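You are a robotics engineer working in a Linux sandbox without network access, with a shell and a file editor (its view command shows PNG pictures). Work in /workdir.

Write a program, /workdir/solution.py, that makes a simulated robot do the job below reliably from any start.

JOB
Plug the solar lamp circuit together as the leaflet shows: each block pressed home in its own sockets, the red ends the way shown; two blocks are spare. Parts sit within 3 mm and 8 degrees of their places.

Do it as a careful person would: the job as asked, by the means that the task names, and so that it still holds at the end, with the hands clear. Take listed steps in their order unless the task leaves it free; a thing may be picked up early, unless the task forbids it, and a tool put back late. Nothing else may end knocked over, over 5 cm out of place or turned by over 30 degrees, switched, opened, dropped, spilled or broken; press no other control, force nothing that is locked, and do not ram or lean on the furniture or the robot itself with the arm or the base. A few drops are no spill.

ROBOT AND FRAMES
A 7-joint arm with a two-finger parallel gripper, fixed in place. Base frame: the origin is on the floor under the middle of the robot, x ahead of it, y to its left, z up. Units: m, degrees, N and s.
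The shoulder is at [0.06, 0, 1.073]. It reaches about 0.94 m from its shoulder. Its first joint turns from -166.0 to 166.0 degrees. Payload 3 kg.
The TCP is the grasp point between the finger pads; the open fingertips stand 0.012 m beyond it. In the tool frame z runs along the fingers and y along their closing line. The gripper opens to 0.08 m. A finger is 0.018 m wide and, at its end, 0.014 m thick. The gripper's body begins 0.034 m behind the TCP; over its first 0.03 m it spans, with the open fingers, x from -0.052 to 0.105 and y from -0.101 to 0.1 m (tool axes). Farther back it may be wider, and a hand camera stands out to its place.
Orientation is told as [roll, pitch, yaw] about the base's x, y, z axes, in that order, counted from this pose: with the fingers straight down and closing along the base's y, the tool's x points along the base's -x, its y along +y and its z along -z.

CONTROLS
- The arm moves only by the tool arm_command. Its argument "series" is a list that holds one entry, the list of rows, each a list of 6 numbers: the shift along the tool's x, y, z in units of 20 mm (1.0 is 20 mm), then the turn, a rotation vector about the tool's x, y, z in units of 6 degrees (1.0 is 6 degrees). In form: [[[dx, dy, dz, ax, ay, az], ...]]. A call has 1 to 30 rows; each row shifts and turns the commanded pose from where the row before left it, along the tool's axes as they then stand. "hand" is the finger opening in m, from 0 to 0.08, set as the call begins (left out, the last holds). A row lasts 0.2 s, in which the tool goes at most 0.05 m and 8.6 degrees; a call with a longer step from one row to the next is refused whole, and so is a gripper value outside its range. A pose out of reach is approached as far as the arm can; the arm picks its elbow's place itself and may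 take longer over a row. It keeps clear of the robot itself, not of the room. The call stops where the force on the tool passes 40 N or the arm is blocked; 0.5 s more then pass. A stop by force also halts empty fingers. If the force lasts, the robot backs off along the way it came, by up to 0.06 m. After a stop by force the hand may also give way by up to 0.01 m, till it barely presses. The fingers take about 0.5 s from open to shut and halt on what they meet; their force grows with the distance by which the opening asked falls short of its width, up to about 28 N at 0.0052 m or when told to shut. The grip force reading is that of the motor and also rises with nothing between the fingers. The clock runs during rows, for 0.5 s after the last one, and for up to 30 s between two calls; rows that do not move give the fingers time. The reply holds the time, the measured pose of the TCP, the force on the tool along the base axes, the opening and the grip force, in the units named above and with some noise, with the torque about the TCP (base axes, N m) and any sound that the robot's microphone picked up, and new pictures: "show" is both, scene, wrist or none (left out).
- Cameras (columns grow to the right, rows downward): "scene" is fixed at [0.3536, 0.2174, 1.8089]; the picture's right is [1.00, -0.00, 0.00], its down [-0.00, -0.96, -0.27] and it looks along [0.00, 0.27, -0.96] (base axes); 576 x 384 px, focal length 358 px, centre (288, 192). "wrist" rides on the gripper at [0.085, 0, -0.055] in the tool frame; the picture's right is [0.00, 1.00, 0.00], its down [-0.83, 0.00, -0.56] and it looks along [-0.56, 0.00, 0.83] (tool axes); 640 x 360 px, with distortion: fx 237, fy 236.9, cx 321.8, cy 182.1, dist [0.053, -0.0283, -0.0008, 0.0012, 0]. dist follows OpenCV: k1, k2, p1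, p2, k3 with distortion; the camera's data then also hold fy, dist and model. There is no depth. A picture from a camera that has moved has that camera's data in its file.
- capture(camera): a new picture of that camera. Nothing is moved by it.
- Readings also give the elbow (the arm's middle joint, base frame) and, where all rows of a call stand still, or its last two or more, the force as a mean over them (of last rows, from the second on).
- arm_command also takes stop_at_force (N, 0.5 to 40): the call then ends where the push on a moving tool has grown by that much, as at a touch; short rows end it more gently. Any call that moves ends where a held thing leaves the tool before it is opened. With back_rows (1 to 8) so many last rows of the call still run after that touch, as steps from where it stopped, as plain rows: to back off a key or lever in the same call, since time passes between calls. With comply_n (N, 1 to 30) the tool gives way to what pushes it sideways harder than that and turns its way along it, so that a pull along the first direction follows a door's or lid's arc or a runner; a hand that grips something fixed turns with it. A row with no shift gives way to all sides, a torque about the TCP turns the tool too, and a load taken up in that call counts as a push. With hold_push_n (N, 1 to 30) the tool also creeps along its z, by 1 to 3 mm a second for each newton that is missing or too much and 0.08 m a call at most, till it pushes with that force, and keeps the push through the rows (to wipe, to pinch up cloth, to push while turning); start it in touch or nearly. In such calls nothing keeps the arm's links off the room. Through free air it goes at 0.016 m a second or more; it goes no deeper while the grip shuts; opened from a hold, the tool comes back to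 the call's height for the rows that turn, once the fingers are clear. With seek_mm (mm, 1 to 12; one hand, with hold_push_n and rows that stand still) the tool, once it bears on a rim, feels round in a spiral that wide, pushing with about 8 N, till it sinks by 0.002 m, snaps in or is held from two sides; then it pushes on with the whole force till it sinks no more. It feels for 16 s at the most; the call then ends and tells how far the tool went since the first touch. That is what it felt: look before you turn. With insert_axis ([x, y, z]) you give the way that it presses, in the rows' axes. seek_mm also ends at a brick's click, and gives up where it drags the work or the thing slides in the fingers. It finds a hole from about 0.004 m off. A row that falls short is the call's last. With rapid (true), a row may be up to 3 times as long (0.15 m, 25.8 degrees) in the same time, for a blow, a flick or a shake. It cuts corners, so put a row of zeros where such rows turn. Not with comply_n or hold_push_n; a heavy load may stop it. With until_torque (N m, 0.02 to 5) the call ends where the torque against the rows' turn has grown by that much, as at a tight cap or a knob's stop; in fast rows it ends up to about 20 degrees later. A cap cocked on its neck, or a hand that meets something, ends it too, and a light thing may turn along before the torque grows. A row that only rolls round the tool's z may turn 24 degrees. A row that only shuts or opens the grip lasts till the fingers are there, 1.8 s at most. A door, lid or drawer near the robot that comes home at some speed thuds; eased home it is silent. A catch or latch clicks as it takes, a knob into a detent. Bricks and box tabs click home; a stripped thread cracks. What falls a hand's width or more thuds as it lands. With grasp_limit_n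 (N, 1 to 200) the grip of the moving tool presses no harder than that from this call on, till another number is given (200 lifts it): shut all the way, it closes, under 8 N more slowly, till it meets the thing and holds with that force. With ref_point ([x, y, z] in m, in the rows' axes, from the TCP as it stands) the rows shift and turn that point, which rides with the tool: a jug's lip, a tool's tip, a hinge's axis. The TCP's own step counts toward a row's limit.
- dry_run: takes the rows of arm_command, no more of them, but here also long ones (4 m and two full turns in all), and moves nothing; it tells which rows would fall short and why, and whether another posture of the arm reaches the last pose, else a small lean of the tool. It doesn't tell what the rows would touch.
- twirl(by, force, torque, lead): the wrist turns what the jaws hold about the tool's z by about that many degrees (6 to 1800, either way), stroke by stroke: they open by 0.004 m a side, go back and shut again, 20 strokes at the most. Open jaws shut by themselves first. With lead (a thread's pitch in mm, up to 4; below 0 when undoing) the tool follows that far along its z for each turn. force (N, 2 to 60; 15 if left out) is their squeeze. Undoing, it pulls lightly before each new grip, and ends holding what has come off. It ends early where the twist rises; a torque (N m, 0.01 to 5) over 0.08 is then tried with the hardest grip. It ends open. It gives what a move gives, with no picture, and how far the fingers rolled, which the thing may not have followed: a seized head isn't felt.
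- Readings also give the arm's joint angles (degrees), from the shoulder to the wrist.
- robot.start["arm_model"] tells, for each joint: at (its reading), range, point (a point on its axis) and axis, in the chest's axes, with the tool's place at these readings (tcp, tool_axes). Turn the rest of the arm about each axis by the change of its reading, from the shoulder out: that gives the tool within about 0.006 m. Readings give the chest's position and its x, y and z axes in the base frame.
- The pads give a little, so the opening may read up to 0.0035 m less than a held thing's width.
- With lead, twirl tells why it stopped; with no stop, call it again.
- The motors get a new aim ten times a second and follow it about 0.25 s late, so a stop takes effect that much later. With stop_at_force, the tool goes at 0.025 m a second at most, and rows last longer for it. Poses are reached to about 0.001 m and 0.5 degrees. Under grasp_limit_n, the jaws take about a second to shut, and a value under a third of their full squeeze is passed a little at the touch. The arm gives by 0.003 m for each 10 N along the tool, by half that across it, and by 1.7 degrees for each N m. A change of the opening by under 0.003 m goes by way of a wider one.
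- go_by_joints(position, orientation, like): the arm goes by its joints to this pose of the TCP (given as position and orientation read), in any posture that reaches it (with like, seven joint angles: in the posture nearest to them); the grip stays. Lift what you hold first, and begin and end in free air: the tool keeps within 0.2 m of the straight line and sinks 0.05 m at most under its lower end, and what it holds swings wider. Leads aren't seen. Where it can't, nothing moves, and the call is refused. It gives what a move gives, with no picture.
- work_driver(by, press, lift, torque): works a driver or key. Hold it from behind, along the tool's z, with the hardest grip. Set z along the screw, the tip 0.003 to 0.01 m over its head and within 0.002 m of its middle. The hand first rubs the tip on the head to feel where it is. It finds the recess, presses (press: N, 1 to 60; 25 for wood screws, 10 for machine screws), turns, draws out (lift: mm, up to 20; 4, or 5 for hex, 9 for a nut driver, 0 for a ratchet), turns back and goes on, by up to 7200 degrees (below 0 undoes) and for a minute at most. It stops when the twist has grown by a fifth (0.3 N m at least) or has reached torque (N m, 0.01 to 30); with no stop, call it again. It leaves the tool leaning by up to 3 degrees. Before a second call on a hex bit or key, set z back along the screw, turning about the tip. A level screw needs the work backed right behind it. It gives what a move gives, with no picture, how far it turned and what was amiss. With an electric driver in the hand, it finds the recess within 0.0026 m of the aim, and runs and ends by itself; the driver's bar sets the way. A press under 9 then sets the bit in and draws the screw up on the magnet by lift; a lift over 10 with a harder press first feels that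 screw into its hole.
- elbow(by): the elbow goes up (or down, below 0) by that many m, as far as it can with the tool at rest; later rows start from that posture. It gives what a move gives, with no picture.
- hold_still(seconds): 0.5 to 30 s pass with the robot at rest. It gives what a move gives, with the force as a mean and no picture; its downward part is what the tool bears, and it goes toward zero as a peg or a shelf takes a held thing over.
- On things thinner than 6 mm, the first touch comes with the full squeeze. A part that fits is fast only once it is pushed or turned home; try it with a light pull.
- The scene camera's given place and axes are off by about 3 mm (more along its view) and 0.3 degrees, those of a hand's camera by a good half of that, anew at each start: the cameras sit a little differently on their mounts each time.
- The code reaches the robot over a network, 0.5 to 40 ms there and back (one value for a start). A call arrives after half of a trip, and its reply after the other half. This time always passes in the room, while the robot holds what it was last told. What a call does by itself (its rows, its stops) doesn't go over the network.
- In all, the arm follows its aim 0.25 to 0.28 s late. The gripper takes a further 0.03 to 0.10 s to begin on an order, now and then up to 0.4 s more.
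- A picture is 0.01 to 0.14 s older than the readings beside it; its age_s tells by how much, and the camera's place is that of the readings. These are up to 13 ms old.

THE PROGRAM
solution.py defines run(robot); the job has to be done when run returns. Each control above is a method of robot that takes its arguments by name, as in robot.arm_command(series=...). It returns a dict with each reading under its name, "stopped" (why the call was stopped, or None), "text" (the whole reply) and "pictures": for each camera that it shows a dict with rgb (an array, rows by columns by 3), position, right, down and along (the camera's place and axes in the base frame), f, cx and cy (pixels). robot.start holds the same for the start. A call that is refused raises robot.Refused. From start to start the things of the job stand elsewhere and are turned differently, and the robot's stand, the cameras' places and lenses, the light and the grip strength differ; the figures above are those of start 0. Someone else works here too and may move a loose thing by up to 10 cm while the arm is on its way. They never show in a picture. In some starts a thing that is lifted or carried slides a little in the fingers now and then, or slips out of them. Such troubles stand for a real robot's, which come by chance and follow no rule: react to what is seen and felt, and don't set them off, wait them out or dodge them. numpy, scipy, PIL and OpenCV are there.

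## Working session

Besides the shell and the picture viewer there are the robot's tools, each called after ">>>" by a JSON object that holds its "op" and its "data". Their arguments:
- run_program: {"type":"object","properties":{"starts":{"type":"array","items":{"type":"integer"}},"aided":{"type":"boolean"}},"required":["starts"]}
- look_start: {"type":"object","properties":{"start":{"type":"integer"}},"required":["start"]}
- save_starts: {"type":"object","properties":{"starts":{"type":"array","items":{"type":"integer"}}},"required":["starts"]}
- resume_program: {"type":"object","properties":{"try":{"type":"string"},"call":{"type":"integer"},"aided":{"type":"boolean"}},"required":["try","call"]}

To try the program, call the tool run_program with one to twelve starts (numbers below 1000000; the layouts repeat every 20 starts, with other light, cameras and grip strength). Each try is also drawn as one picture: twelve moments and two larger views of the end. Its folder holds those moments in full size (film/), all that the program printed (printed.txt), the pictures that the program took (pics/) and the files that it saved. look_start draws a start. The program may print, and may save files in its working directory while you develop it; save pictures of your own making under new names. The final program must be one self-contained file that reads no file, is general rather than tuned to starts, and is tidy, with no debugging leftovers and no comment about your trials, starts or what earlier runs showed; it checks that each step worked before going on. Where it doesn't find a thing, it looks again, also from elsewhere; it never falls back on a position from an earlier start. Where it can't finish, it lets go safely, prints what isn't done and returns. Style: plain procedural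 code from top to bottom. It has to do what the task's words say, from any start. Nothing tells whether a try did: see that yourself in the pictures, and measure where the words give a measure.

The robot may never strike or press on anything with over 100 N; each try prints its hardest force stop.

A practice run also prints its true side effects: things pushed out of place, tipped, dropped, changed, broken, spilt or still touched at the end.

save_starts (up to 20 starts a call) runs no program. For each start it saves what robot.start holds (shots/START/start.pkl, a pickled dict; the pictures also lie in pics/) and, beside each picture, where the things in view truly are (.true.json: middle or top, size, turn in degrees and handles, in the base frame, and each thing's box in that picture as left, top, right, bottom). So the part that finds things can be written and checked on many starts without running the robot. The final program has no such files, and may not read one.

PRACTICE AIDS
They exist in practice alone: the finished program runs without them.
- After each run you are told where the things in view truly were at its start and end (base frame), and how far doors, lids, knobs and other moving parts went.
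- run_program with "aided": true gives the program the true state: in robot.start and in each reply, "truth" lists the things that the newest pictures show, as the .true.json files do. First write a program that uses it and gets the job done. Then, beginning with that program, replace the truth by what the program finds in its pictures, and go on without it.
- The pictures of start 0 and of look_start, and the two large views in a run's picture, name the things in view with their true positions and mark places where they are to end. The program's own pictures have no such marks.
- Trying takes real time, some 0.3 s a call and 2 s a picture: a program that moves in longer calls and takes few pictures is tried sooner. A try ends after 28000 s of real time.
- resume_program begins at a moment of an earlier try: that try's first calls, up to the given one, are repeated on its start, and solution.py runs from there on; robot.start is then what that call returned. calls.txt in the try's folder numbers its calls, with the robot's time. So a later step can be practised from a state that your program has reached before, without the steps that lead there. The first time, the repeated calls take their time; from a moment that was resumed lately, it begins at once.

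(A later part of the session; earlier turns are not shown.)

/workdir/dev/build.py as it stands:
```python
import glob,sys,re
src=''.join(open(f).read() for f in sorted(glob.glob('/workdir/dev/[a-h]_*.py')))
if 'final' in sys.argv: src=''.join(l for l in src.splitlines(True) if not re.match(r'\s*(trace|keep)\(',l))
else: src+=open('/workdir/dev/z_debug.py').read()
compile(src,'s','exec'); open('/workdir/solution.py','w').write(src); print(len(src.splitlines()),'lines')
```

```bash
cd /workdir; cat dev/e_room.py dev/f_look.py
```

```text
# ---------------------------------------------------------------- room to move

CELL, MAP_CELLS = 1 * MM, 1500
CLEARANCE = 2.5 * MM
# Above this height over the panel no block can be in the way.
FREE_AIR = 0.045

# The gripper's body, the camera and the last link, in mm in the tool's frame, each a little too large.
HAND = np.vstack([corners(np.array(low) * MM, np.array(high) * MM, step * MM) for low, high, step in (
    ((-25, -105, -50), (25, 105, -31.5), 9), ((-35, -105, -103), (35, 105, -47), 14),
    ((-54, -23, -85), (-30, 23, -43), 9), ((25, -23, -85), (97, 23, -46), 9), ((97, -23, -90), (108, 23, -59), 9),
    ((-50, -50, -150), (50, 50, -100), 25), ((-80, -80, -260), (80, 80, -150), 32))]).astype(np.float32)


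def hand_points(width, opening):
    """Points on the hand, with the room that the fingers sweep between two openings."""
    boxes = zip(finger_boxes(width), finger_boxes(opening))
    fingers = [corners(np.min([*shut, *wide], 0), np.max([*shut, *wide], 0), 6 * MM) for shut, wide in boxes]
    return np.vstack([*fingers, HAND]).astype(np.float32)


def cells(points):
    return (points[..., :2] - now.bench[0][:2].astype(np.float32)) / np.float32(CELL) + MAP_CELLS // 2


def height_map(without=(), leaflet_margin=0.006, tight=False):
    """The heights of all that stands about, seen from above and, unless it is to be tight, widened by the clearance."""
    solids = [place(pose, corners(*box)) for name, pose, box in scenery() if name != "leaflet"]
    solids += [place(block.pose, corners(*box)) for block in now.blocks for box in SHAPES[block.kind].boxes
               if not any(block is other for other in without)]
    side, run = SHEET[1][0] + leaflet_margin + now.leaflet_doubt, 1 / np.tan(np.radians(SHEET_LEAN))
    solids += [place(now.leaflet, corners((-side, (top - 0.005) * run - leaflet_margin, 0), (side, LEAFLET_FOOT[1][1] + 0.1, top)))
               for top in np.arange(0.005, 0.275 + leaflet_margin, 0.005)]
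    solids.append(now.shoulder + turn(Z, np.arange(0, 360, 20)) @ [0.14, 0, 0.15])
    heights = np.zeros((MAP_CELLS, MAP_CELLS), np.float32)
    for points in sorted(solids, key=lambda points: points[:, 2].max()):
        cv2.fillConvexPoly(heights, cv2.convexHull((cells(points) * 16).round().astype(np.int32)), float(points[:, 2].max()), shift=4)
    return heights - MM if tight else cv2.dilate(heights, cv2.getStructuringElement(cv2.MORPH_ELLIPSE, (5, 5)))


def above(heights, points):
    col, row = np.moveaxis(np.clip(cells(points) + 0.5, 0, MAP_CELLS - 1).astype(int), -1, 0)
    return points[..., 2] - heights[row, col]


def is_clear(heights, poses, points):
    """For each tool pose, whether these points of the hand stay clear of the map."""
    clear = np.ones(len(poses[0]), bool)
    for part in np.array_split(points, 1 + len(points) // 200):
        some = poses[0][clear].astype(np.float32), poses[1][clear].astype(np.float32)
        clear[clear] = above(heights, place(some, part)).min(1) > CLEARANCE
    return clear


def ease(heights, poses):
    """For each tool pose, the degrees left to a joint's limit; below 0 out of reach or with the forearm in the way."""
    if not len(poses[0]):
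        return np.zeros(0)
    spare, joints = reach(poses)
    forearm = joints[:, 4, None] + np.linspace(0, 1, 6)[:, None] * (joints[:, 3] - joints[:, 4])[:, None]
    skin = forearm[:, :, None] + 0.07 * np.array([X, -X, Y, -Y, -Z, *(turn(Z, np.arange(45, 360, 90)) @ (X - Z) * 0.71)])
    own = np.linalg.norm((skin - now.shoulder)[..., :2], axis=-1) < 0.16
    return np.where(((above(heights, skin) > 0) | own).all((1, 2)), spare, -1)


def take(poses, which):
    return poses[0][which], poses[1][which]


def stack(way):
    return np.array([pose[0] for pose in way]), np.array([pose[1] for pose in way])


def carried():
    """Points on the hand as it is now and on what it holds."""
    points = hand_points(now.reply["gripper_width"], now.reply["gripper_width"])
    return np.vstack([points, place(now.held.pose, SHAPES[now.held.kind].tips)]) if now.held else points


def in_free_air(poses, points):
    """The poses, raised as far as it takes for these points to pass over any block."""
    lowest = poses[0][..., 2] + (poses[1][..., 2, :] @ points.T).min(-1)
    return poses[0] + Z * np.maximum(0, now.bench[0][2] + FREE_AIR - lowest)[..., None], poses[1]


# ---------------------------------------------------------------- moving

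class Setback(Exception):
    """A step went otherwise than planned."""


def send(way, **options):
    """Runs the tool from where it is through these poses and lets it settle. Tells whether it got through."""
    way, start = list(way) + [way[-1]] * 2, tool_pose()
    while way:
        part, way = way[:30], way[30:]
        asked = {name: value for name, value in options.items() if name != "show" or not way}
        now.reply = now.robot.arm_command(series=[rows_for(start, part)], **asked)
        if "wrist" in now.reply["pictures"] and not now.reply["stopped"]:
            now.correction = join(inverse(read_pose()), join(camera_pose(now.reply["pictures"]["wrist"]), inverse(CAMERA)))
        now.snapped = now.snapped or "snap" in str(now.reply.get("heard"))
        if now.reply["stopped"]:
            trace("stopped", now.reply["stopped"], now.reply["contact_force"])
            return False
        start = part[-1]
    return True


def wait(rows=1, **options):
    send([tool_pose()] * rows, **options)


def slide(pose, step=0.035, **options):
    return send(line(tool_pose(), pose, step), **options)


def approach(pose, direction, gaps, within=3 * MM, **options):
    """Nears a pose from one side by stages, each of which takes out what the last one left over."""
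    for number, gap in enumerate([*gaps, gaps[-1], gaps[-1]]):
        goal = pose[0] + direction * gap, pose[1]
        miss = np.linalg.norm(goal[0] - tool_pose()[0])
        if number >= len(gaps) and miss < within:
            break
        if not slide(goal, 0.02 if miss > 0.012 else 0.003, stop_at_force=4, **options):
            raise Setback("the hand met something")
    trace("left over", ((goal[0] - tool_pose()[0]) * 1000).round(1), round(angle_between(tool_pose()[1], pose[1]), 1), number - len(gaps))
    if np.linalg.norm(goal[0] - tool_pose()[0]) > 3 * MM or angle_between(tool_pose()[1], pose[1]) > 3:
        raise Setback("the arm didn't get there")


def would_reach(way):
    some = [way[k] for k in np.unique(np.linspace(0, len(way) - 1, 30).round().astype(int))]
    try:
        reply = now.robot.dry_run(series=[rows_for(tool_pose(), some)])
    except now.robot.Refused:
        return False
    trace("dry", reply["text"][:160]) if reply.get("would fall short") else None
    return not reply.get("would fall short")


def at_home(pose):
    """Upright over the near side of the panel, with the same spin."""
    spot = now.shoulder + turn(Z, heading(pose[0] - now.shoulder)) @ [0.46, 0, 0]
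    return np.array([*spot[:2], now.bench[0][2] + 0.13]), turn(Z, lean_and_spin(pose)[1]) @ FINGERS_DOWN


def route(goal, then=()):
    """A way through free air to a pose from which the arm also reaches the poses that follow, or None."""
    points = carried()
    start = in_free_air(tool_pose(), points)
    for stops, margin in (([], 0.03), ([at_home(start)], 0.03), ([at_home(start), at_home(goal)], 0.003)):
        stops = [start, *stops, goal]
        way = [in_free_air(pose, points) for a, b in zip(stops, stops[1:]) for pose in line(a, b, 0.034)]
        heights = height_map(leaflet_margin=margin)
        if is_clear(heights, stack(way), points).all() and ease(heights, stack(way)).min() >= 0 and would_reach(way + list(then)):
            return way
    return None


def rise():
    """Lifts the hand straight into free air."""
    pose = in_free_air(tool_pose(), carried())
    if pose[0][2] > tool_pose()[0][2] + 3 * MM and not slide(pose, 0.02):
        raise Setback("the lift was stopped")


def travel(goal, then=(), **options):
    """Goes through free air to a pose; False, with the hand only lifted, if there is no way."""
    rise()
    if abs(now.reply["joint angles"][2]) > 20:
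        now.reply = now.robot.elbow(by=0.2)
    way = route(goal, then)
    if way is None:
        trace("no route", local(now.bench, goal[0]))
        return False
    if not send(line(tool_pose(), way[0])[:-1] + way, **options):
        raise Setback("the arm was stopped on its way")
    return True


def look():
    """A picture from where the hand is."""
    if "wrist" not in now.reply["pictures"] or now.reply["stopped"]:
        wait(show="wrist")
    return make_view(now.reply)


# ---------------------------------------------------------------- looking round

NUMBER_OF = {kind: 6 if kind == "link" else 1 for kind in KINDS}
GOOD_MARK = 0.7
TWINS = {"lamp": "spare lamp", "spare lamp": "lamp"}


def aimed(target, distance, yaw, dip):
    """The tool pose from which the camera looks at a point, down by an angle and back toward the hand."""
    rot = turn(Z, yaw) @ turn(Y, dip - CAMERA_DIP) @ FINGERS_DOWN
    return target - rot @ (CAMERA_ALONG * distance + CAMERA_AT), rot


def view_from(poses):
    """A picture from the first of these poses that the hand can get to, as a list of one or none."""
    heights = height_map()
    for pose in poses:
        pose = in_free_air(pose, carried())
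        if ease(heights, one(pose))[0] > 5 and is_clear(heights, one(pose), carried())[0] and travel(pose, show="wrist"):
            return [look()]
    return []


def find_panel():
    """Looks down from high up, first toward the wood that the fixed camera shows, till the panel is in view."""
    scene = make_view(now.robot.start, "scene")
    ray = find_wood(scene)
    first = 30 if ray is None else heading(scene.given[0] + ray * (now.shoulder[2] - 0.29 - scene.given[0][2]) / ray[2] - now.shoulder)
    slide((np.array([*tool_pose()[0][:2], now.shoulder[2] + 0.03]), tool_pose()[1]))
    for swing, radius in ((0, 0.45), (0, 0.55), (25, 0.5), (-25, 0.5), (-55, 0.5), (55, 0.5)):
        facing = turn(Z, first + swing)
        slide((now.shoulder + facing @ [radius, 0, 0], facing @ turn(Y, 10) @ FINGERS_DOWN), show="wrist")
        view = look()
        panel = match_panel(view, now.shoulder + facing @ [0.58, 0, -0.29])
        panel = panel and fit_panel([view], panel, 6 * MM, with_mount=True)
        now.mount = np.zeros(6)
        if panel:
            now.panel = now.bench = panel
            return view
    raise Setback("the panel isn't to be seen")


def survey_views(shift=0.0):
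    """Pictures of the whole bench, in two rows."""
    yaw, views = heading(now.bench[1][:, 1]), []
    for u, v in ((-0.33, -0.11), (-0.12, -0.11), (0.12, -0.11), (0.33, -0.11), (0.33, 0.12), (0.12, 0.12), (-0.12, 0.12), (-0.33, 0.12)):
        target = place(now.bench, [u + shift, v - abs(shift) / 2, TABLE_Z])
        views += view_from([aimed(target, distance, yaw + spin, dip) for spin in (shift * 500, 0, 40, -40)
                            for dip, distance in ((75, 0.27), (65, 0.28), (56, 0.29), (48, 0.3), (40, 0.33))])
    return views


def get_bearings():
    """Finds the panel, the camera's error, the board, the leaflet and the blocks."""
    views = [find_panel()]
    now.leaflet, now.leaflet_doubt = join(now.bench, (np.array([0, 0.14, TABLE_Z]), np.eye(3))), 0.15
    yaw = heading(now.panel[1][:, 1])
    for distance, spin, dip in ((0.2, 0, 75), (0.17, -60, 56), (0.17, 0, 56), (0.17, 75, 56), (0.18, 140, 56)):
        views += view_from([aimed(now.panel[0], distance, yaw + spin, dip + lean) for lean in (0, -12, 12)])
    for within in (7 * MM, 3 * MM):
        now.panel = now.bench = fit_panel(views, now.panel, within, with_mount=True) or now.panel
    wide = survey_views()
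    for within in (4 * MM, 2 * MM):
        panel = fit_panel(views + wide, now.panel, within, with_mount=True)
        now.panel = panel or now.panel
    if panel is None:
        raise Setback("the pictures of the panel don't agree")
    now.white = find_white(views + wide)
    now.bench, mark = fit_board(wide)
    trace("board", local(now.panel, now.bench[0]), mark)
    locate_leaflet(wide + views[:1])
    keep("survey", wide + views)
    scan(wide + views, now.bench[0], (0.56, 0.3))


def locate_leaflet(views):
    pose, mark = fit_leaflet(views, join(now.bench, (np.array([0, 0.2, TABLE_Z]), np.eye(3))))
    trace("leaflet", local(now.bench, pose[0]), mark)
    if mark > 0.6:
        now.leaflet, now.leaflet_doubt = pose, 0


def settled(block, views):
    """The block laid flat on what is under it, if the pictures allow that."""
    rot = block.pose[1]
    up = np.argmax(np.abs(rot[2]))
    level = Rotation.align_vectors([Z], [rot[:, up] * np.sign(rot[2, up])])[0].as_matrix() @ rot
    pose = resting(block.kind, block.pose[0], level)
    if tilt_from_rest(rot) > 12 or abs(pose[0][2] - block.pose[0][2]) > 3 * MM:
        return block
    flat = refine(block.kind, views, pose, np.array([1, 1, 0, 0, 0, 1]), 9)
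    return flat if flat.merit > block.merit - 0.3 * block.pixels else block


def others(*blocks):
    return [block for block in now.blocks if not any(block is left_out for left_out in blocks)]


def missing_kinds():
    return [kind for kind, number in NUMBER_OF.items() for _ in range(number - sum(block.kind == kind for block in now.blocks))]


def discover(views, middle, half):
    """The missing blocks that show in a part of the bench. Where kinds look alike, the best match of them all decides."""
    missing, spots = missing_kinds(), []
    for strength, kind, point in sightings(views, middle, half, sorted(set(missing))):
        spot = next((spot for spot in spots if np.linalg.norm(spot.point - point) < 0.022), None)
        if spot is None and len(spots) < len(missing) + 5:
            spot = SimpleNamespace(point=point, strength=strength, fits={})
            spots.append(spot)
        if spot and kind not in spot.fits and strength > 0.75 * spot.strength and len(spot.fits) < 3:
            fit = spot.fits[kind] = search(kind, views, point)
            trace("sighted", kind, strength, local(now.bench, point), fit and (round(fit.mark, 2), round(fit.merit)))
            if fit and fit.mark > GOOD_MARK and len(spot.fits) == 1:
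                spot.point = fit.pose[0]
            if fit and kind in TWINS:
                spot.fits[TWINS[kind]] = refine(TWINS[kind], views_on(views, point), fit.pose)
    merits = np.zeros((len(spots), len(missing)))
    for row, spot in enumerate(spots):
        good = {kind: fit.merit for kind, fit in spot.fits.items() if fit and fit.mark > GOOD_MARK}
        merits[row] = [good[kind] if kind in good and good[kind] > 0.7 * max(good.values()) else 0 for kind in missing]
    found = []
    for row, col in sorted(zip(*linear_sum_assignment(-merits)), key=lambda pair: -merits[pair]):
        fit = spots[row].fits.get(missing[col])
        if merits[row, col] > 0 and all(np.linalg.norm(other.pose[0] - fit.pose[0]) > 0.03 for other in found):
            found.append(settled(fit, views_on(views, fit.pose[0])))
    return found


def scan(views, middle, half):
    """Renews what is known of the loose blocks in a part of the bench: drops those that are gone, adds those missing."""
    if not views:
        return
    views = [study(view) for view in views]
    for block in others(*now.seated):
        if (np.abs(local((middle, now.bench[1]), block.pose[0])[:2]) < half).all():
            clear = unblocked(views_on(views, block.pose[0]), others(block))
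            fit = refine(block.kind, clear, block.pose, 1, 10)
            if fit.pixels > 500 and fit.mark < GOOD_MARK:
                trace("gone", block.kind, local(now.bench, block.pose[0]), fit.mark, fit.pixels)
                now.blocks = others(block)
            elif fit.pixels > block.pixels:
                vars(block).update(vars(settled(fit, clear)))
    for _ in range(3):
        found = missing_kinds() and discover(unblocked(views, now.blocks), middle, half)
        if not found:
            return
        now.blocks += found


def survey():
    """Looks over the whole bench anew, each time from other places."""
    now.surveys += 1
    views = survey_views(0.05 * (-1) ** now.surveys * (1 + now.surveys % 3) / 2)
    follow_panel(views)
    locate_leaflet(views)
    now.blocks = list(now.seated)
    scan(views, now.bench[0], (0.56, 0.3))


def close_views(target, count):
    """Pictures of a spot from nearby, from sides as unlike as the arm can get."""
    heights, number = height_map(leaflet_margin=0.02), 700
    draw = now.random.uniform
    leans = turn(Z, draw(0, 360, number)) @ X * draw(0, 45, (number, 1))
    rot = Rotation.from_rotvec(leans, degrees=True).as_matrix() @ turn(Z, draw(0, 360, number)) @ FINGERS_DOWN
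    rays = turn(Y, draw(-4, 20, number)) @ CAMERA_ALONG + Y * draw(-0.3, 0.3, (number, 1))
    rays = rays / np.linalg.norm(rays, axis=1, keepdims=True) * draw(0.15, 0.25, (number, 1))
    poses = in_free_air((target - (rot @ (rays + CAMERA_AT)[..., None])[..., 0], rot), carried())
    poses = take(poses, is_clear(heights, poses, carried()))
    poses = take(poses, ease(heights, poses) > 8)
    sight = poses[0] + poses[1] @ CAMERA_AT - target
    distance = np.linalg.norm(sight, axis=1)
    sight /= distance[:, None]
    hidden = (above(heights, target + sight[:, None] * np.arange(0.028, 0.12, 0.005)[:, None]) < 6 * MM).any(1)
    worth = -5 * distance - hidden - 2 * np.abs(sight[:, 2] - 0.75)
    views, seen = [], []
    for _ in range(count + 4):
        if len(views) == count or not len(worth):
            break
        unlike = np.min([np.linalg.norm(sight - old, axis=1) for old in seen], 0) if seen else 0
        spin = np.abs(lean_and_spin(poses)[1] - lean_and_spin(tool_pose())[1])
        best = np.argmax(worth + np.minimum(unlike, 1) - spin / 600)
        worth[best] -= 9
        if travel(take(poses, best), hand=0 if now.held else WIDE_OPEN, show="wrist"):
            views.append(study(look()))
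            seen.append(sight[best])
    return views


def inspect(kind, point):
    """Looks closely round a point and gives the loose block of this kind that lies there."""
    views = close_views(point, 3)
    if not views:
        raise Setback(f"the camera can't get near the {kind} block")
    keep("inspect", views, kind, point)
    now.blocks = others(*[block for block in loose(kind) if np.linalg.norm(block.pose[0] - point) < 0.012])
    scan(views, point, (0.13, 0.13))
    block = min(loose(kind), key=lambda block: np.linalg.norm(block.pose[0] - point), default=None)
    if block is None or np.linalg.norm(block.pose[0] - point) > 0.04:
        raise Setback(f"the {kind} block isn't where it was")
    trace("inspected", kind, block.mark, local(now.bench, block.pose[0]), block.pose[1][2], heading(block.pose[1][:, 0]))
    return block


def loose(kind):
    return [block for block in others(*now.seated) if block.kind == kind]


def follow_panel(views):
    """Measures the panel again, as it is not fixed, and moves the blocks in it along."""
    panel = fit_panel(views, now.panel, 4 * MM)
    for view in views_on(views, now.panel[0], 3):
        guess = None if panel else match_panel(view, now.panel[0])
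        if guess and abs(guess[0][2] - now.panel[0][2]) < 0.02:
            panel = fit_panel(views, (np.array([*guess[0][:2], now.panel[0][2]]), guess[1]), 7 * MM)
    now.panel_lost = panel is None
    if now.panel_lost:
        raise Setback("the panel isn't where it was")
    for block in now.seated:
        block.pose = join(panel, join(inverse(now.panel), block.pose))
    now.panel = panel
```

```bash
cd /workdir; cat dev/g_plan.py
```

```text
# ---------------------------------------------------------------- choosing grasps

PAD = plane_grid((7.5 * MM, 9 * MM), 1.5 * MM).reshape(-1, 3)[:, [0, 2, 1]] + Z * 1.5 * MM
RELEASE = 8 * MM
ASIDES = (0, -4, 4, -7, 7, -10, 10)
# A block is let go this far above its rest in a rail, with its pins well in the groove.
RAIL_GAP = 4 * MM


def seats(kind, slot):
    """The poses of a block that is pressed home in a slot: one, or two if it has no red end."""
    x, y, yaw = slot
    return [join(now.panel, (np.array([x * MM, y * MM, HALF_HEIGHT]), turn(Z, yaw + flip)))
            for flip in ((0,) if SHAPES[kind].polar else (0, 180))]


def free_grasps(block, heights, closing, width, gap, asides):
    """The tool poses from which the fingers can shut on a block along a line, with what describes each."""
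    along = place(block.pose, SHAPES[block.kind].tips) @ closing
    middle = block.pose[0] + closing * ((along.max() + along.min()) / 2 - block.pose[0] @ closing)
    lean, up, aside = (values.ravel() for values in np.meshgrid(np.arange(-65, 66, 5), np.arange(0, 16, 2.5), asides))
    upward = (Z - closing * closing[2]) / np.sqrt(1 - closing[2] ** 2)
    level = np.array([np.cross(upward, closing), closing, -upward]).T
    tools = middle + np.outer(up * MM, upward) + np.outer(aside * MM, level[:, 0]), level @ turn(Y, lean)
    opening = np.ptp(along) + 2 * gap
    points = hand_points(width, opening)
    free = np.flatnonzero(is_clear(heights, tools, points))
    free = free[is_clear(heights, (tools[0][free] + upward * 0.015, tools[1][free]), points)]
    tools, held = take(tools, free), join(inverse(take(tools, free)), block.pose)
    cost = (lean[free] / 50) ** 2 + np.abs(aside[free]) / 20 + 0.6 * (gap < 4 * MM) + 3 * abs(closing[2])
    return [SimpleNamespace(tool=take(tools, k), held=take(held, k), width=width, opening=opening, upward=upward,
                            cost=cost[k], family=(*closing, lean[free[k]]), exact=True) for k in range(len(free))]


def within_reach(grasps, heights):
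    """Those of these grasps that the arm can make, the best first."""
    families = {grasp.family: grasp.tool for grasp in sorted(grasps, key=lambda grasp: -grasp.cost)}
    spare = dict(zip(families, ease(heights, stack(families.values())) if families else []))
    for grasp in grasps:
        grasp.cost += max(0, 20 - spare[grasp.family]) / 20 + now.random.uniform(0, 0.15 * now.setbacks)
    return sorted((grasp for grasp in grasps if spare[grasp.family] > 2), key=lambda grasp: grasp.cost)


def grasps_of(block, heights, asides=ASIDES):
    """The grasps flat on a block's sides or ends."""
    size, found = np.array([HALF_LENGTH, SHAPES[block.kind].half, HALF_HEIGHT]), []
    for axis, sign, gap in itertools.product((0, 1), (1, -1), (6 * MM, 3 * MM)):
        closing = sign * block.pose[1][:, axis]
        grasps = abs(closing[2]) < 0.6 and free_grasps(block, heights, closing, 2 * size[axis], gap, asides)
        if grasps:
            shares = (np.abs(place(inverse(stack([grasp.held for grasp in grasps])), PAD)) < size).all(-1).mean(1)
            for grasp, share in zip(grasps, shares):
                grasp.cost += 0.3 * (axis == 0) - 3 * min(share, 0.8)
            found += [grasp for grasp, share in zip(grasps, shares) if share > 0.2]
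    return within_reach(found, heights)


def pinches_of(block, heights):
    """Grasps across a block in any direction. It may turn as the fingers shut, so they only serve to move it."""
    skin, found = SHAPES[block.kind].faces[:, :3], []
    on_body = np.abs(skin[:, 2]) < HALF_HEIGHT + 0.1 * MM
    for yaw, roll in itertools.product(np.arange(0, 360, 10) + now.random.uniform(0, 10), (0, -20, 20)):
        grasps = free_grasps(block, heights, turn(Z, yaw) @ turn(X, roll) @ Y, 0.02, 4 * MM, (0, -4, 4, -8, 8))
        if not grasps:
            continue
        points = place(stack([grasp.held for grasp in grasps]), skin)
        between = (np.abs(points[..., 0]) < 9 * MM) & (np.abs(points[..., 2] - MM) < 9 * MM)
        spots, off_body = [], 0
        for side in (-1, 1):
            out = np.where(between, side * points[..., 1], -1)
            touch = out > out.max(1, keepdims=True) - MM
            spots.append((points * touch[..., None]).sum(1) / touch.sum(1)[:, None])
            off_body = off_body + ~(touch & on_body).any(1)
        span = spots[1] - spots[0]
        slant = np.hypot(span[:, 0], span[:, 2]) / np.maximum(span[:, 1], MM)
        at_rim = np.max([np.maximum(np.abs(spot[:, 0]), spot[:, 2]) for spot in spots], 0)
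        bulk = (between & on_body).mean(1)
        for k in np.flatnonzero((slant < 0.4) & (span[:, 1] > 0.012) & (bulk > 0.06)):
            grasps[k].cost += 4 * slant[k] + 0.4 * off_body[k] + at_rim[k] / (6 * MM) - 2 * bulk[k]
            grasps[k].exact, grasps[k].width = False, span[k, 1].round(3)
            found.append(grasps[k])
    return within_reach(sorted(found, key=lambda grasp: grasp.cost)[:6000], heights)


def into_slot(kind, slot, grasps, heights, slack):
    """Pairs of a grasp and a seat with which the block goes straight in, the best first."""
    pairs = []
    for width, seat in itertools.product({grasp.width for grasp in grasps}, seats(kind, slot)):
        some = [grasp for grasp in grasps if grasp.width == width]
        tools = join(seat, inverse(stack([grasp.held for grasp in some])))
        clear = np.flatnonzero(is_clear(heights - slack * 1.5 * MM, tools, hand_points(width, width + RELEASE)))
        clear = clear[:300]
        pairs += [(some[k].cost + max(0, 25 - spare) / 25, some[k], seat)
                  for k, spare in zip(clear, ease(heights, take(tools, clear))) if spare > 6 - 4 * slack]
    return [pair[1:] for pair in sorted(pairs, key=lambda pair: pair[0])]


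def free_spots(heights, on_rails):
    """Places with room round them, on the rails or on the level, and the cost of each; the best first."""
    if on_rails:
        spots = place(now.bench, [(x, (low[1] + high[1]) / 2, high[2]) for low, high in RAILS
                                  for x in np.linspace(low[0] + 0.02, high[0] - 0.02, 12)])
    else:
        spots = place(now.bench, plane_grid((0.5, 0.15), 0.01).reshape(-1, 3))
        spots[:, 2] = floor_under(spots)
    rings = np.vstack([turn(Z, np.arange(0, 360, 12)) @ X * radius for radius in (0.008, 0.015, 0.022, 0.029)])
    room = above(heights, spots[:, None] + rings)
    spots = spots[(room.min(1) > -MM) & (on_rails | (room.max(1) < MM))]
    gap = np.min([np.linalg.norm(spots - block.pose[0], axis=1) for block in now.blocks] + [np.ones(len(spots))], 0)
    cost = 20 * np.maximum(0, 0.11 - gap) + (np.linalg.norm((spots - now.shoulder)[:, :2], axis=1) / 0.12 - 4.5) ** 2
    cost += 2 * np.linalg.norm(spots - now.panel[0], axis=1) + now.random.uniform(0, 0.2, len(spots))
    chosen = []
    for k in np.argsort(cost):
        if on_rails or len(chosen) < 10 and gap[k] > 0.05 and all(np.linalg.norm(spots[k] - spots[j]) > 0.05 for j in chosen):
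            chosen.append(k)
    return spots[chosen], cost[chosen]


def onto_bench(kind, rests, grasps, heights, slack):
    """Yields pairs of a grasp and a pose on a free spot in one of these rests, roughly the best first.
    A block can't stand on its pins by itself, so that rest is in the groove of a rail."""
    on_rails = rests[0][2, 2] > 0.5
    spots, costs = free_spots(heights, on_rails)
    heights = heights - slack * 2 * MM
    yaws = now.bench[1] @ turn(Z, [0, 180] if on_rails else np.arange(0, 360, 20) + now.random.uniform(0, 20))
    tried = set()
    points = {width: hand_points(width, width + RELEASE) for width in {grasp.width for grasp in grasps}}
    for grasp, number in itertools.product(grasps, range(len(rests))):
        if (grasp.family, number) in tried:
            continue
        depth = HALF_HEIGHT + RAIL_GAP if on_rails else -(SHAPES[kind].tips @ rests[number][2]).min()
        room = place(join((Z * depth, rests[number]), inverse(grasp.held)), points[grasp.width])[:, 2]
        room[-len(HAND):] += on_rails * 0.016
        if room.min() < CLEARANCE + (0.5 - 2 * slack) * MM:
            continue
        tried.add((grasp.family, number))
        poses = np.repeat(spots + Z * depth, len(yaws), 0), np.tile(yaws @ rests[number], (len(spots), 1, 1))
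        tools = join(poses, inverse(grasp.held))
        clear = np.flatnonzero(is_clear(heights, tools, points[grasp.width]))
        spare = ease(heights, take(tools, clear))
        spin = np.abs(lean_and_spin(take(tools, clear))[1] - lean_and_spin(grasp.tool)[1]) if len(clear) else 0
        cost = np.repeat(costs, len(yaws))[clear] + np.maximum(0, 35 - spare) / 12 + spin / 300
        for k in [k for k in np.argsort(cost) if spare[k] > 8 - 5 * slack][:3 if on_rails else 24:1 if on_rails else 3]:
            yield grasp, take(poses, clear[k])


def ways_on(kind, slot, rot, grasps, heights, any_way=True, slack=0):
    """Yields a grasp, where it takes a block that now is turned so, and whether that is its slot; the best first.
    A block that can't go straight in is stood in a rail, one on its top is laid down first, and a last resort
    is to move it as it lies to where there is more room. With slack, the margins are a little smaller."""
    exact = all(grasp.exact for grasp in grasps)
    if slot and exact:
        yield from ((grasp, seat, True) for grasp, seat in into_slot(kind, slot, grasps, heights, slack))
    nearest = RESTS[np.argsort(-RESTS[:, 2] @ rot[2])]
    lying = nearest[nearest[:, 2, 2] < 0.5]
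    choices = [RESTS[:1]] * int(exact or rot[2, 2] > 0.9) + [RESTS[2:]] * int(exact and rot[2, 2] < -0.5)
    for rests in choices + [lying[:1], lying[1:]] * any_way:
        yield from ((grasp, pose, False) for grasp, pose in onto_bench(kind, rests, grasps, heights, slack))


def plans_for(block, slot, without=()):
    """Yields the grasps with which a block can be brought on its way, the best first; after setbacks, others first."""
    roomy, tight = height_map([block, *without]), height_map([block, *without], 0.004, True)
    sources = [lambda: grasps_of(block, roomy), lambda: grasps_of(block, tight, np.arange(-10, 11)),
               lambda: pinches_of(block, roomy), lambda: pinches_of(block, tight)]
    for source in np.roll(sources, -(now.setbacks // 3)):
        yield from ways_on(block.kind, slot, block.pose[1], source(), roomy)


def leads_on(kind, slot, pose, heights):
    """Whether a block that is put down so can be brought nearer to its slot with the next grasp."""
    block = SimpleNamespace(kind=kind, pose=pose)
    return pose[1][2, 2] > 0.5 or any(ways_on(kind, slot, pose[1], grasps_of(block, heights), heights, any_way=False))
```

```bash
cd /workdir; cat dev/h_job.py; cat dev/z_debug.py; cat dev/sm.sh dev/lg.sh
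```

```text
# ---------------------------------------------------------------- the job

# The leaflet's steps: the block, and its slot as x and y in mm on the panel and the way that its red end points.
CIRCUIT = [("link", (-60, -60, 0)), ("link", (0, -60, 0)), ("link", (60, -60, 0)),
           ("link", (-90, -30, 90)), ("link", (-30, -30, 90)), ("link", (60, 60, 0)),
           ("diode", (-60, 60, 180)), ("solar", (-90, 30, 90)),
           ("fuse", (0, 60, 0)), ("capacitor", (-30, 30, 90)),
           ("lamp", (90, -30, 90)), ("resistor", (90, 30, 90))]
PIN_LENGTH = 14 * MM
WIDE_OPEN = 0.08


def has_hold():
    """Whether something is still between the fingers."""
    if now.held and now.reply["gripper_width"] < 8 * MM:
        print("The", now.held.kind, "block has slipped out.")
        now.held, now.lost_at = None, tool_pose()[0]
    return now.held is not None


def see_held(view):
    """Measures by its edges how the block sits in the fingers. Tells whether it sits much as was thought.
    The grasp tells more than a single picture does, so it takes a clear gain to believe that the block has slid."""
    held = now.held
    if not held.sure:
        return False
    views = unblocked([changed(view, free=np.ones_like(view.free), edge=edges(view))], [])
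    units = np.array([MM, MM, MM, 0.01, 0.01, 0.01])
    steady, sliding = (0.25, 0.3, 0.25, 0.6, 0.8, 0.6), (2, 0.3, 2, 0.6, 8, 0.6)

    def fit(start, spread, give, rounds):
        def rating(by):
            poses = join(view.tool, nudged(held.gripped, (start + by) * units))
            return edge_match(held.kind, views, poses) - (((start + by) / give) ** 2).sum(1)

        best = climb(rating, np.array(spread), rounds)
        return rating(best[None])[0], start + best

    match, shift = fit(np.zeros(6), (0.5, 0.3, 0.5, 1, 1.5, 1), steady, 10)
    tries = [fit(np.array([x, 0, z, 0, roll, 0]), (2, 0.3, 2, 0.5, 8, 0.5), sliding, 6)
             for x, z in ((0, 0), (4, 3), (-4, -3), (0, 7), (4, -3), (-4, 3)) for roll in (-20, 0, 20)]
    slid_match, slid = fit(max(tries, key=lambda found: found[0])[1], (1, 0.3, 1, 1, 4, 1), sliding, 12)
    keep("held", view, held.kind, held.gripped, nudged(held.gripped, shift * units), nudged(held.gripped, slid * units))
    trace("held", held.kind, round(match), shift[[0, 2, 4]].round(1), "far", round(slid_match - match), slid[[0, 2, 4]].round(1))
    before, held.sure = held.pose, max(match, slid_match) > 25
    if held.sure and slid_match > match + 25:
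        held.pose = held.gripped = nudged(held.gripped, slid * units)
    elif held.sure:
        held.pose = nudged(held.gripped, shift * units)
    return held.sure and np.linalg.norm(held.pose[0] - before[0]) < 3.5 * MM and angle_between(held.pose[1], before[1]) < 7


def pick_up(block, grasp):
    """Takes a block with this grasp; False if the hand can't get there."""
    ready = grasp.tool[0] + grasp.upward * 0.015, grasp.tool[1]
    hover = in_free_air(ready, hand_points(grasp.width, grasp.opening))
    if not travel(hover, then=[grasp.tool], hand=float(grasp.opening), show="wrist"):
        return False
    view = study(look())
    fit = refine(block.kind, unblocked([view], others(block)), block.pose, np.array([1, 1, 0, 0, 0, 0.5]), 8)
    keep("hover", view, block.kind, block.pose, fit.pose)
    trace("hover", block.kind, fit.mark, round(fit.pixels), (fit.pose[0] - block.pose[0]) * 1000)
    if fit.pixels > 200 and (fit.mark < 0.4 * block.mark or np.linalg.norm(fit.pose[0] - block.pose[0]) > 3 * MM):
        raise Setback(f"the {block.kind} block isn't where it was")
    approach(grasp.tool, grasp.upward, (0.02, 0.008, 0), 1.2 * MM)
    tool = tool_pose()
    wait(2, hand=0)
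    width = now.reply["gripper_width"]
    trace("grip", block.kind, grasp.exact, grasp.family[3], width, grasp.width, now.reply["gripper_force"], (tool[0] - grasp.tool[0]) * 1000)
    if not (-4 * MM < width - grasp.width < 2 * MM if grasp.exact else 0.012 < width < grasp.opening - 3 * MM):
        wait(2, hand=float(grasp.opening))
        raise Setback(f"the fingers didn't shut on the {block.kind} block")
    pose = grasp.held[0] + (grasp.tool[0] - tool[0]) @ tool[1] * [1, 0, 1], grasp.held[1]
    now.held = SimpleNamespace(kind=block.kind, width=max(width, grasp.width * grasp.exact), lay=block.pose[1],
                               sure=grasp.exact, pose=pose, gripped=pose)
    now.blocks = others(block)
    rise()
    return True


def push():
    """How hard the bench pushes the hand up."""
    return now.reply.get("mean force", now.reply["contact_force"])[2]


def let_go(unloaded):
    """Takes the load off the held block, opens the fingers and lifts the hand. Gives the block as it is left."""
    wait(3)
    trace("load", push() - unloaded, now.reply.get("mean force"))
    if push() - unloaded > 3:
        slide(raised(tool_pose(), (push() - unloaded - 1) / 3300))
    block = SimpleNamespace(kind=now.held.kind, pose=join(tool_pose(), now.held.pose), pixels=0, mark=1)
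    opening = min(WIDE_OPEN, now.held.width + RELEASE)
    now.held = None
    now.blocks.append(block)
    wait(2, hand=float(opening))
    return block


def line_up(pose, depth):
    """Brings the held block over the pose that a function gives, in which its pins are so deep in their holes,
    and measures it again there. Gives the tool's pose for that."""
    approach(join(pose(), inverse(now.held.pose)), Z, [depth + 0.011], show="wrist")
    view = look()
    if not has_hold():
        raise Setback("the block was lost")
    follow_panel([view])
    if not see_held(view) and now.held.sure:
        raise Setback(f"the {now.held.kind} block has slid in the fingers")
    tool = join(pose(), inverse(now.held.pose))
    approach(tool, Z, [depth + 0.006, depth + 0.003], 0.9 * MM)
    return tool


def short_of(tool):
    """How far the hand is above a pose."""
    if not has_hold():
        raise Setback("the block was lost")
    trace("short", now.held.kind, (local((tool[0], join(tool, now.held.pose)[1]), tool_pose()[0]) * 1000).round(1), now.snapped, now.reply["stopped"] and now.reply["stopped"][17:50])
    return tool_pose()[0][2] - tool[0][2]


def feel_for_holes(force, width):
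    wait(hold_push_n=force, seek_mm=width, insert_axis=[float(v) for v in -tool_pose()[1][2]])


def lay_down(pose):
    """Lowers the held block till it touches, and leaves it there."""
    wait(3)
    unloaded, tool = push(), join(pose, inverse(now.held.pose))
    slide(raised(tool, 0.015), 0.01, stop_at_force=3) and slide(raised(tool, -0.012), 1.2 * MM, stop_at_force=3)
    short_of(tool)
    let_go(unloaded)
    rise()


def stand_in_rail(pose):
    """Sets the held block's pins into a rail's groove, and leaves it there."""
    see_held(look())
    wait(3)
    unloaded, depth = push(), PIN_LENGTH - RAIL_GAP
    for width in (3, 4, 5):
        tool = line_up(lambda: pose, depth)
        slide(tool, 1.2 * MM, stop_at_force=4)
        if short_of(tool) > 3 * MM:
            feel_for_holes(7, width)
        if short_of(tool) < 3 * MM:
            let_go(unloaded)
            return rise()
        slide(raised(tool, depth + 0.012))
    raise Setback(f"the {now.held.kind} block doesn't go into the rail")


def plug_in(slot, seat):
    """Lines the held block's pins up over a slot and presses it home, till it clicks."""
    kind, on_panel, view = now.held.kind, join(inverse(now.panel), seat), look()
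    follow_panel([view])
    if not see_held(view):
        raise Setback(f"the {kind} block has slid in the fingers")
    wait(3)
    unloaded = push()
    for width in (3, 4, 5):
        tool = line_up(lambda: join(now.panel, on_panel), PIN_LENGTH)
        now.snapped = False
        slide(raised(tool, -3.5 * MM), 2 * MM, stop_at_force=8)
        if short_of(tool) > PIN_LENGTH - 4 * MM and not now.snapped:
            feel_for_holes(10, width)
        if not now.snapped and short_of(tool) < PIN_LENGTH - 3 * MM:
            slide(raised(tool, -8 * MM), 2 * MM, stop_at_force=18, comply_n=4)
        if short_of(tool) < 5 * MM and now.snapped:
            break
        slide(raised(tool_pose(), PIN_LENGTH + 0.014 - short_of(tool)), 4 * MM)
    else:
        now.held.sure = False
        raise Setback(f"the {kind} block doesn't go in")
    trace("snapped", keep("snapped", look(), now.held, join(now.panel, on_panel)))
    block = let_go(unloaded)
    block.pose, block.slot = join(now.panel, on_panel), slot
    now.seated.append(block)
    rise()
    wait(2, hand=WIDE_OPEN, show="wrist")
    check_seated([look()], [block])


def check_seated(views, blocks):
    """Counts those of these blocks as loose again that the pictures don't show in their seats."""
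    follow_panel(views)
    views = [study(view) for view in views]
    for block in blocks:
        fit = judge(block.kind, unblocked(views, others(block)), block.pose)
        trace("seated", block.kind, fit.mark, round(fit.pixels))
        keep("seated", views, block)
        if fit.pixels > 400 and fit.mark < -1.5:
            print("The", block.kind, "block isn't in its seat.")
            now.seated = [other for other in now.seated if other is not block]


def deliver(slot):
    """Brings the held block into a slot if it can go straight in, or else puts it down better than it lay."""
    see_held(look())
    held, heights = now.held, height_map()
    grasp = SimpleNamespace(tool=tool_pose(), held=held.pose, width=held.width, cost=0, family=None, exact=held.sure)
    ways = list(itertools.islice(ways_on(held.kind, slot, held.lay, [grasp], heights, slack=1), 12))
    promising = (way for way in ways if leads_on(held.kind, slot, way[1], heights))
    for _, pose, is_seat in itertools.chain(promising, ways):
        tool = join(pose, inverse(held.pose))
        trace("deliver", held.kind, is_seat, local(now.bench, pose[0]), pose[1][2], np.degrees(np.arccos(-tool[1][2, 2])))
        if travel(in_free_air(tool, carried()), then=[tool], show="wrist"):
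            return plug_in(slot, pose) if is_seat else stand_in_rail(pose) if pose[1][2, 2] > 0.5 else lay_down(pose)
    raise Setback(f"there is no place for the {held.kind} block")


def take_first(block, slot):
    """Picks a block up with the best grasp that the hand gets to."""
    tried = set()
    for grasp, _, _ in plans_for(block, slot):
        if grasp.family not in tried:
            tried.add(grasp.family)
            if pick_up(block, grasp):
                return True
            if len(tried) > 12:
                break
    return False


def fetch(kind, slot):
    """Picks up a block of this kind or, first, one that is in its way. Tells whether it is the one for the slot."""
    if now.lost_at is not None:
        spot, now.lost_at = now.lost_at * [1, 1, 0] + Z * floor_under(now.lost_at), None
        scan(close_views(spot, 3), spot, (0.2, 0.2))
    if not loose(kind) or len(missing_kinds()) > len(now.unfound):
        survey()
        now.unfound = missing_kinds()
    if not loose(kind):
        raise Setback(f"no {kind} block is to be seen")
    in_the_way = [block for block in others(*now.seated) if np.linalg.norm(block.pose[0] - seats(kind, slot)[0][0]) < 0.045]
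    block = min(in_the_way or loose(kind), key=lambda block: 0.3 * (block.pose[1][2, 2] < 0.9) + now.random.uniform(0, 0.1 * now.setbacks)
                + abs(np.linalg.norm((block.pose[0] - now.shoulder)[:2]) - 0.5))
    block = inspect(block.kind, block.pose[0])
    if take_first(block, slot if block.kind == kind else None):
        return block.kind == kind
    neighbours = [other for other in others(block, *now.seated) if "spare" not in other.kind]
    for other in sorted(neighbours, key=lambda other: np.linalg.norm(other.pose[0] - block.pose[0]))[:3]:
        if any(plans_for(block, slot, [other])) and take_first(inspect(other.kind, other.pose[0]), None):
            return other.kind == kind
    raise Setback(f"the hand can't get at the {block.kind} block")


def steps_left():
    return [(kind, slot) for kind, slot in CIRCUIT if all(block.slot != slot for block in now.seated)]


def assemble():
    """Works through the leaflet's steps, with a new look after each setback."""
    for _ in range(90):
        if now.setbacks > 10:
            return
        left = steps_left()
        try:
            if now.panel_lost:
                follow_panel(close_views(now.panel[0], 3))
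            if not left:
                check_seated(close_views(now.panel[0], 3), list(now.seated))
                if not steps_left():
                    return
                continue
            kind, slot = left[0]
            if not has_hold():
                fetch(kind, slot)
            if has_hold():
                deliver(slot if now.held.kind == kind else None)
        except Setback as setback:
            print("Setback:", setback)
            trace("SETBACK", setback)
            now.setbacks += 1
            has_hold()
            back_off()
        if len(steps_left()) < len(left):
            now.setbacks = 0


def back_off():
    """Lifts the hand into free air, whatever has happened."""
    for _ in range(3):
        if slide(in_free_air(tool_pose(), carried()), 0.02):
            return


def finish():
    """Puts down what is still held and takes the hand away from the work."""
    try:
        if has_hold():
            deliver(None)
    except Setback as setback:
        print("Setback:", setback)
    if has_hold():
        slide(raised(tool_pose(), -0.2), 0.02, stop_at_force=2)
        wait(2, hand=float(min(WIDE_OPEN, now.held.width + RELEASE)))
        now.held = None
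    back_off()
    way = route(at_home(tool_pose()))
    if way:
        send(way, hand=WIDE_OPEN)


def run(robot):
    vars(now).clear()
    vars(now).update(robot=robot, reply=robot.start, mount=np.zeros(6), correction=(np.zeros(3), np.eye(3)),
                     random=np.random.default_rng(0), blocks=[], seated=[],
                     held=None, lost_at=None, unfound=[], snapped=False, panel_lost=False, surveys=0, setbacks=0,
                     shoulder=np.array(robot.start["chest position"]) + robot.start["arm_model"]["point"][0])
    try:
        get_bearings()
    except Setback as setback:
        print("Nothing is plugged in:", setback)
        return
    assemble()
    finish()
    for kind, slot in steps_left():
        print(f"Not done: the {kind} block at {slot[:2]} mm on the panel.")
    if not steps_left():
        print("All twelve blocks are plugged in.")


import pickle, time, traceback
_OUT = open('log.txt', 'w'); _KEPT = []; _T0 = time.process_time()
np.set_printoptions(suppress=True, linewidth=200)
def trace(*a):
    print(f"[{_N[0]} {now.reply['clock']:.0f}s]", *[np.round(x, 3 if np.abs(x).max() < 1 else 1) if isinstance(x, (np.ndarray, float, np.floating)) else x for x in a], file=_OUT, flush=True)
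_N = [0]
class _Robot:
    def __init__(s, r): s.r = r; s.start = r.start; s.Refused = r.Refused
    def __getattr__(s, n):
        def f(**k):
            _N[0] += 1; reply = getattr(s.r, n)(**k); reply['n'] = _N[0]
            h = reply.get('heard')
            if h and h != 'snap': trace('HEARD', h)
            return reply
        return f
_make_view = make_view
def make_view(reply, camera='wrist'):
    v = _make_view(reply, camera)
    r = {k: x for k, x in reply.items() if k not in ('pictures', 'text', 'arm_model')}
    r['pictures'] = {camera: {**reply['pictures'][camera], 'rgb': cv2.imencode('.png', reply['pictures'][camera]['rgb'])[1]}}
    v.raw = r
    return v
def _state(): return pickle.dumps({k: x for k, x in vars(now).items() if k not in ('robot', 'reply')})
def keep(tag, views, *a):
    _KEPT.append((tag, _N[0], [v.raw for v in (views if isinstance(views, list) else [views])], _state(), pickle.dumps(a)))
_run = run
def run(robot):
    try: _run(_Robot(robot))
    except Exception: trace('CRASH', traceback.format_exc()); raise
    finally:
        trace('END cpu', round(time.process_time() - _T0), 'left', len(steps_left())); pickle.dump(_KEPT, open('kept.pkl', 'wb'))
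#!/bin/bash
# short summary of runs
for r in "$@"; do echo "== $r"; grep -h "SETBACK\|CRASH\|HEARD\|END\|no route" /workdir/runs/$r/log.txt | cut -c1-100 | head -${N:-14}
grep -h "short\|deliver" /workdir/runs/$r/log.txt | uniq | python3 -c "
import sys,re
o=''
for l in sys.stdin:
    w=l.split()
    if w[2]=='deliver': o+=' '+w[3][:4]+('S' if w[4]=='True' else 'R' if re.search(r' 1\.? *\] [\d.]+\$',l) else 'L')+'%.0f'%float(w[-1])
    else: o+=':%.0f'%float(re.findall(r'\[([^\]]*)\]',l)[1].split()[2])
print(o)"; done
#!/bin/bash
# usage: lg.sh run [from] [to]
grep -v "sighted\|\] panel\|stopped stopped in row .*changed by\|left over\|\] load" /workdir/runs/$1/log.txt | awk -F'[][ ]' -v a=${2:-0} -v b=${3:-99999} '$2>=a && $2<=b' | sed 's/np.int64//; s/  */ /g' | cut -c1-150
```

```bash
cd /workdir; python3 dev/build.py; python3 -c "import ast;ast.parse(open('solution.py').read())"; ls runs | tail -8
```

```text
1698 lines
015_start7
016_start7
017_start23
017_start27
018_start27
018_start28
018_start29
018_start31
```

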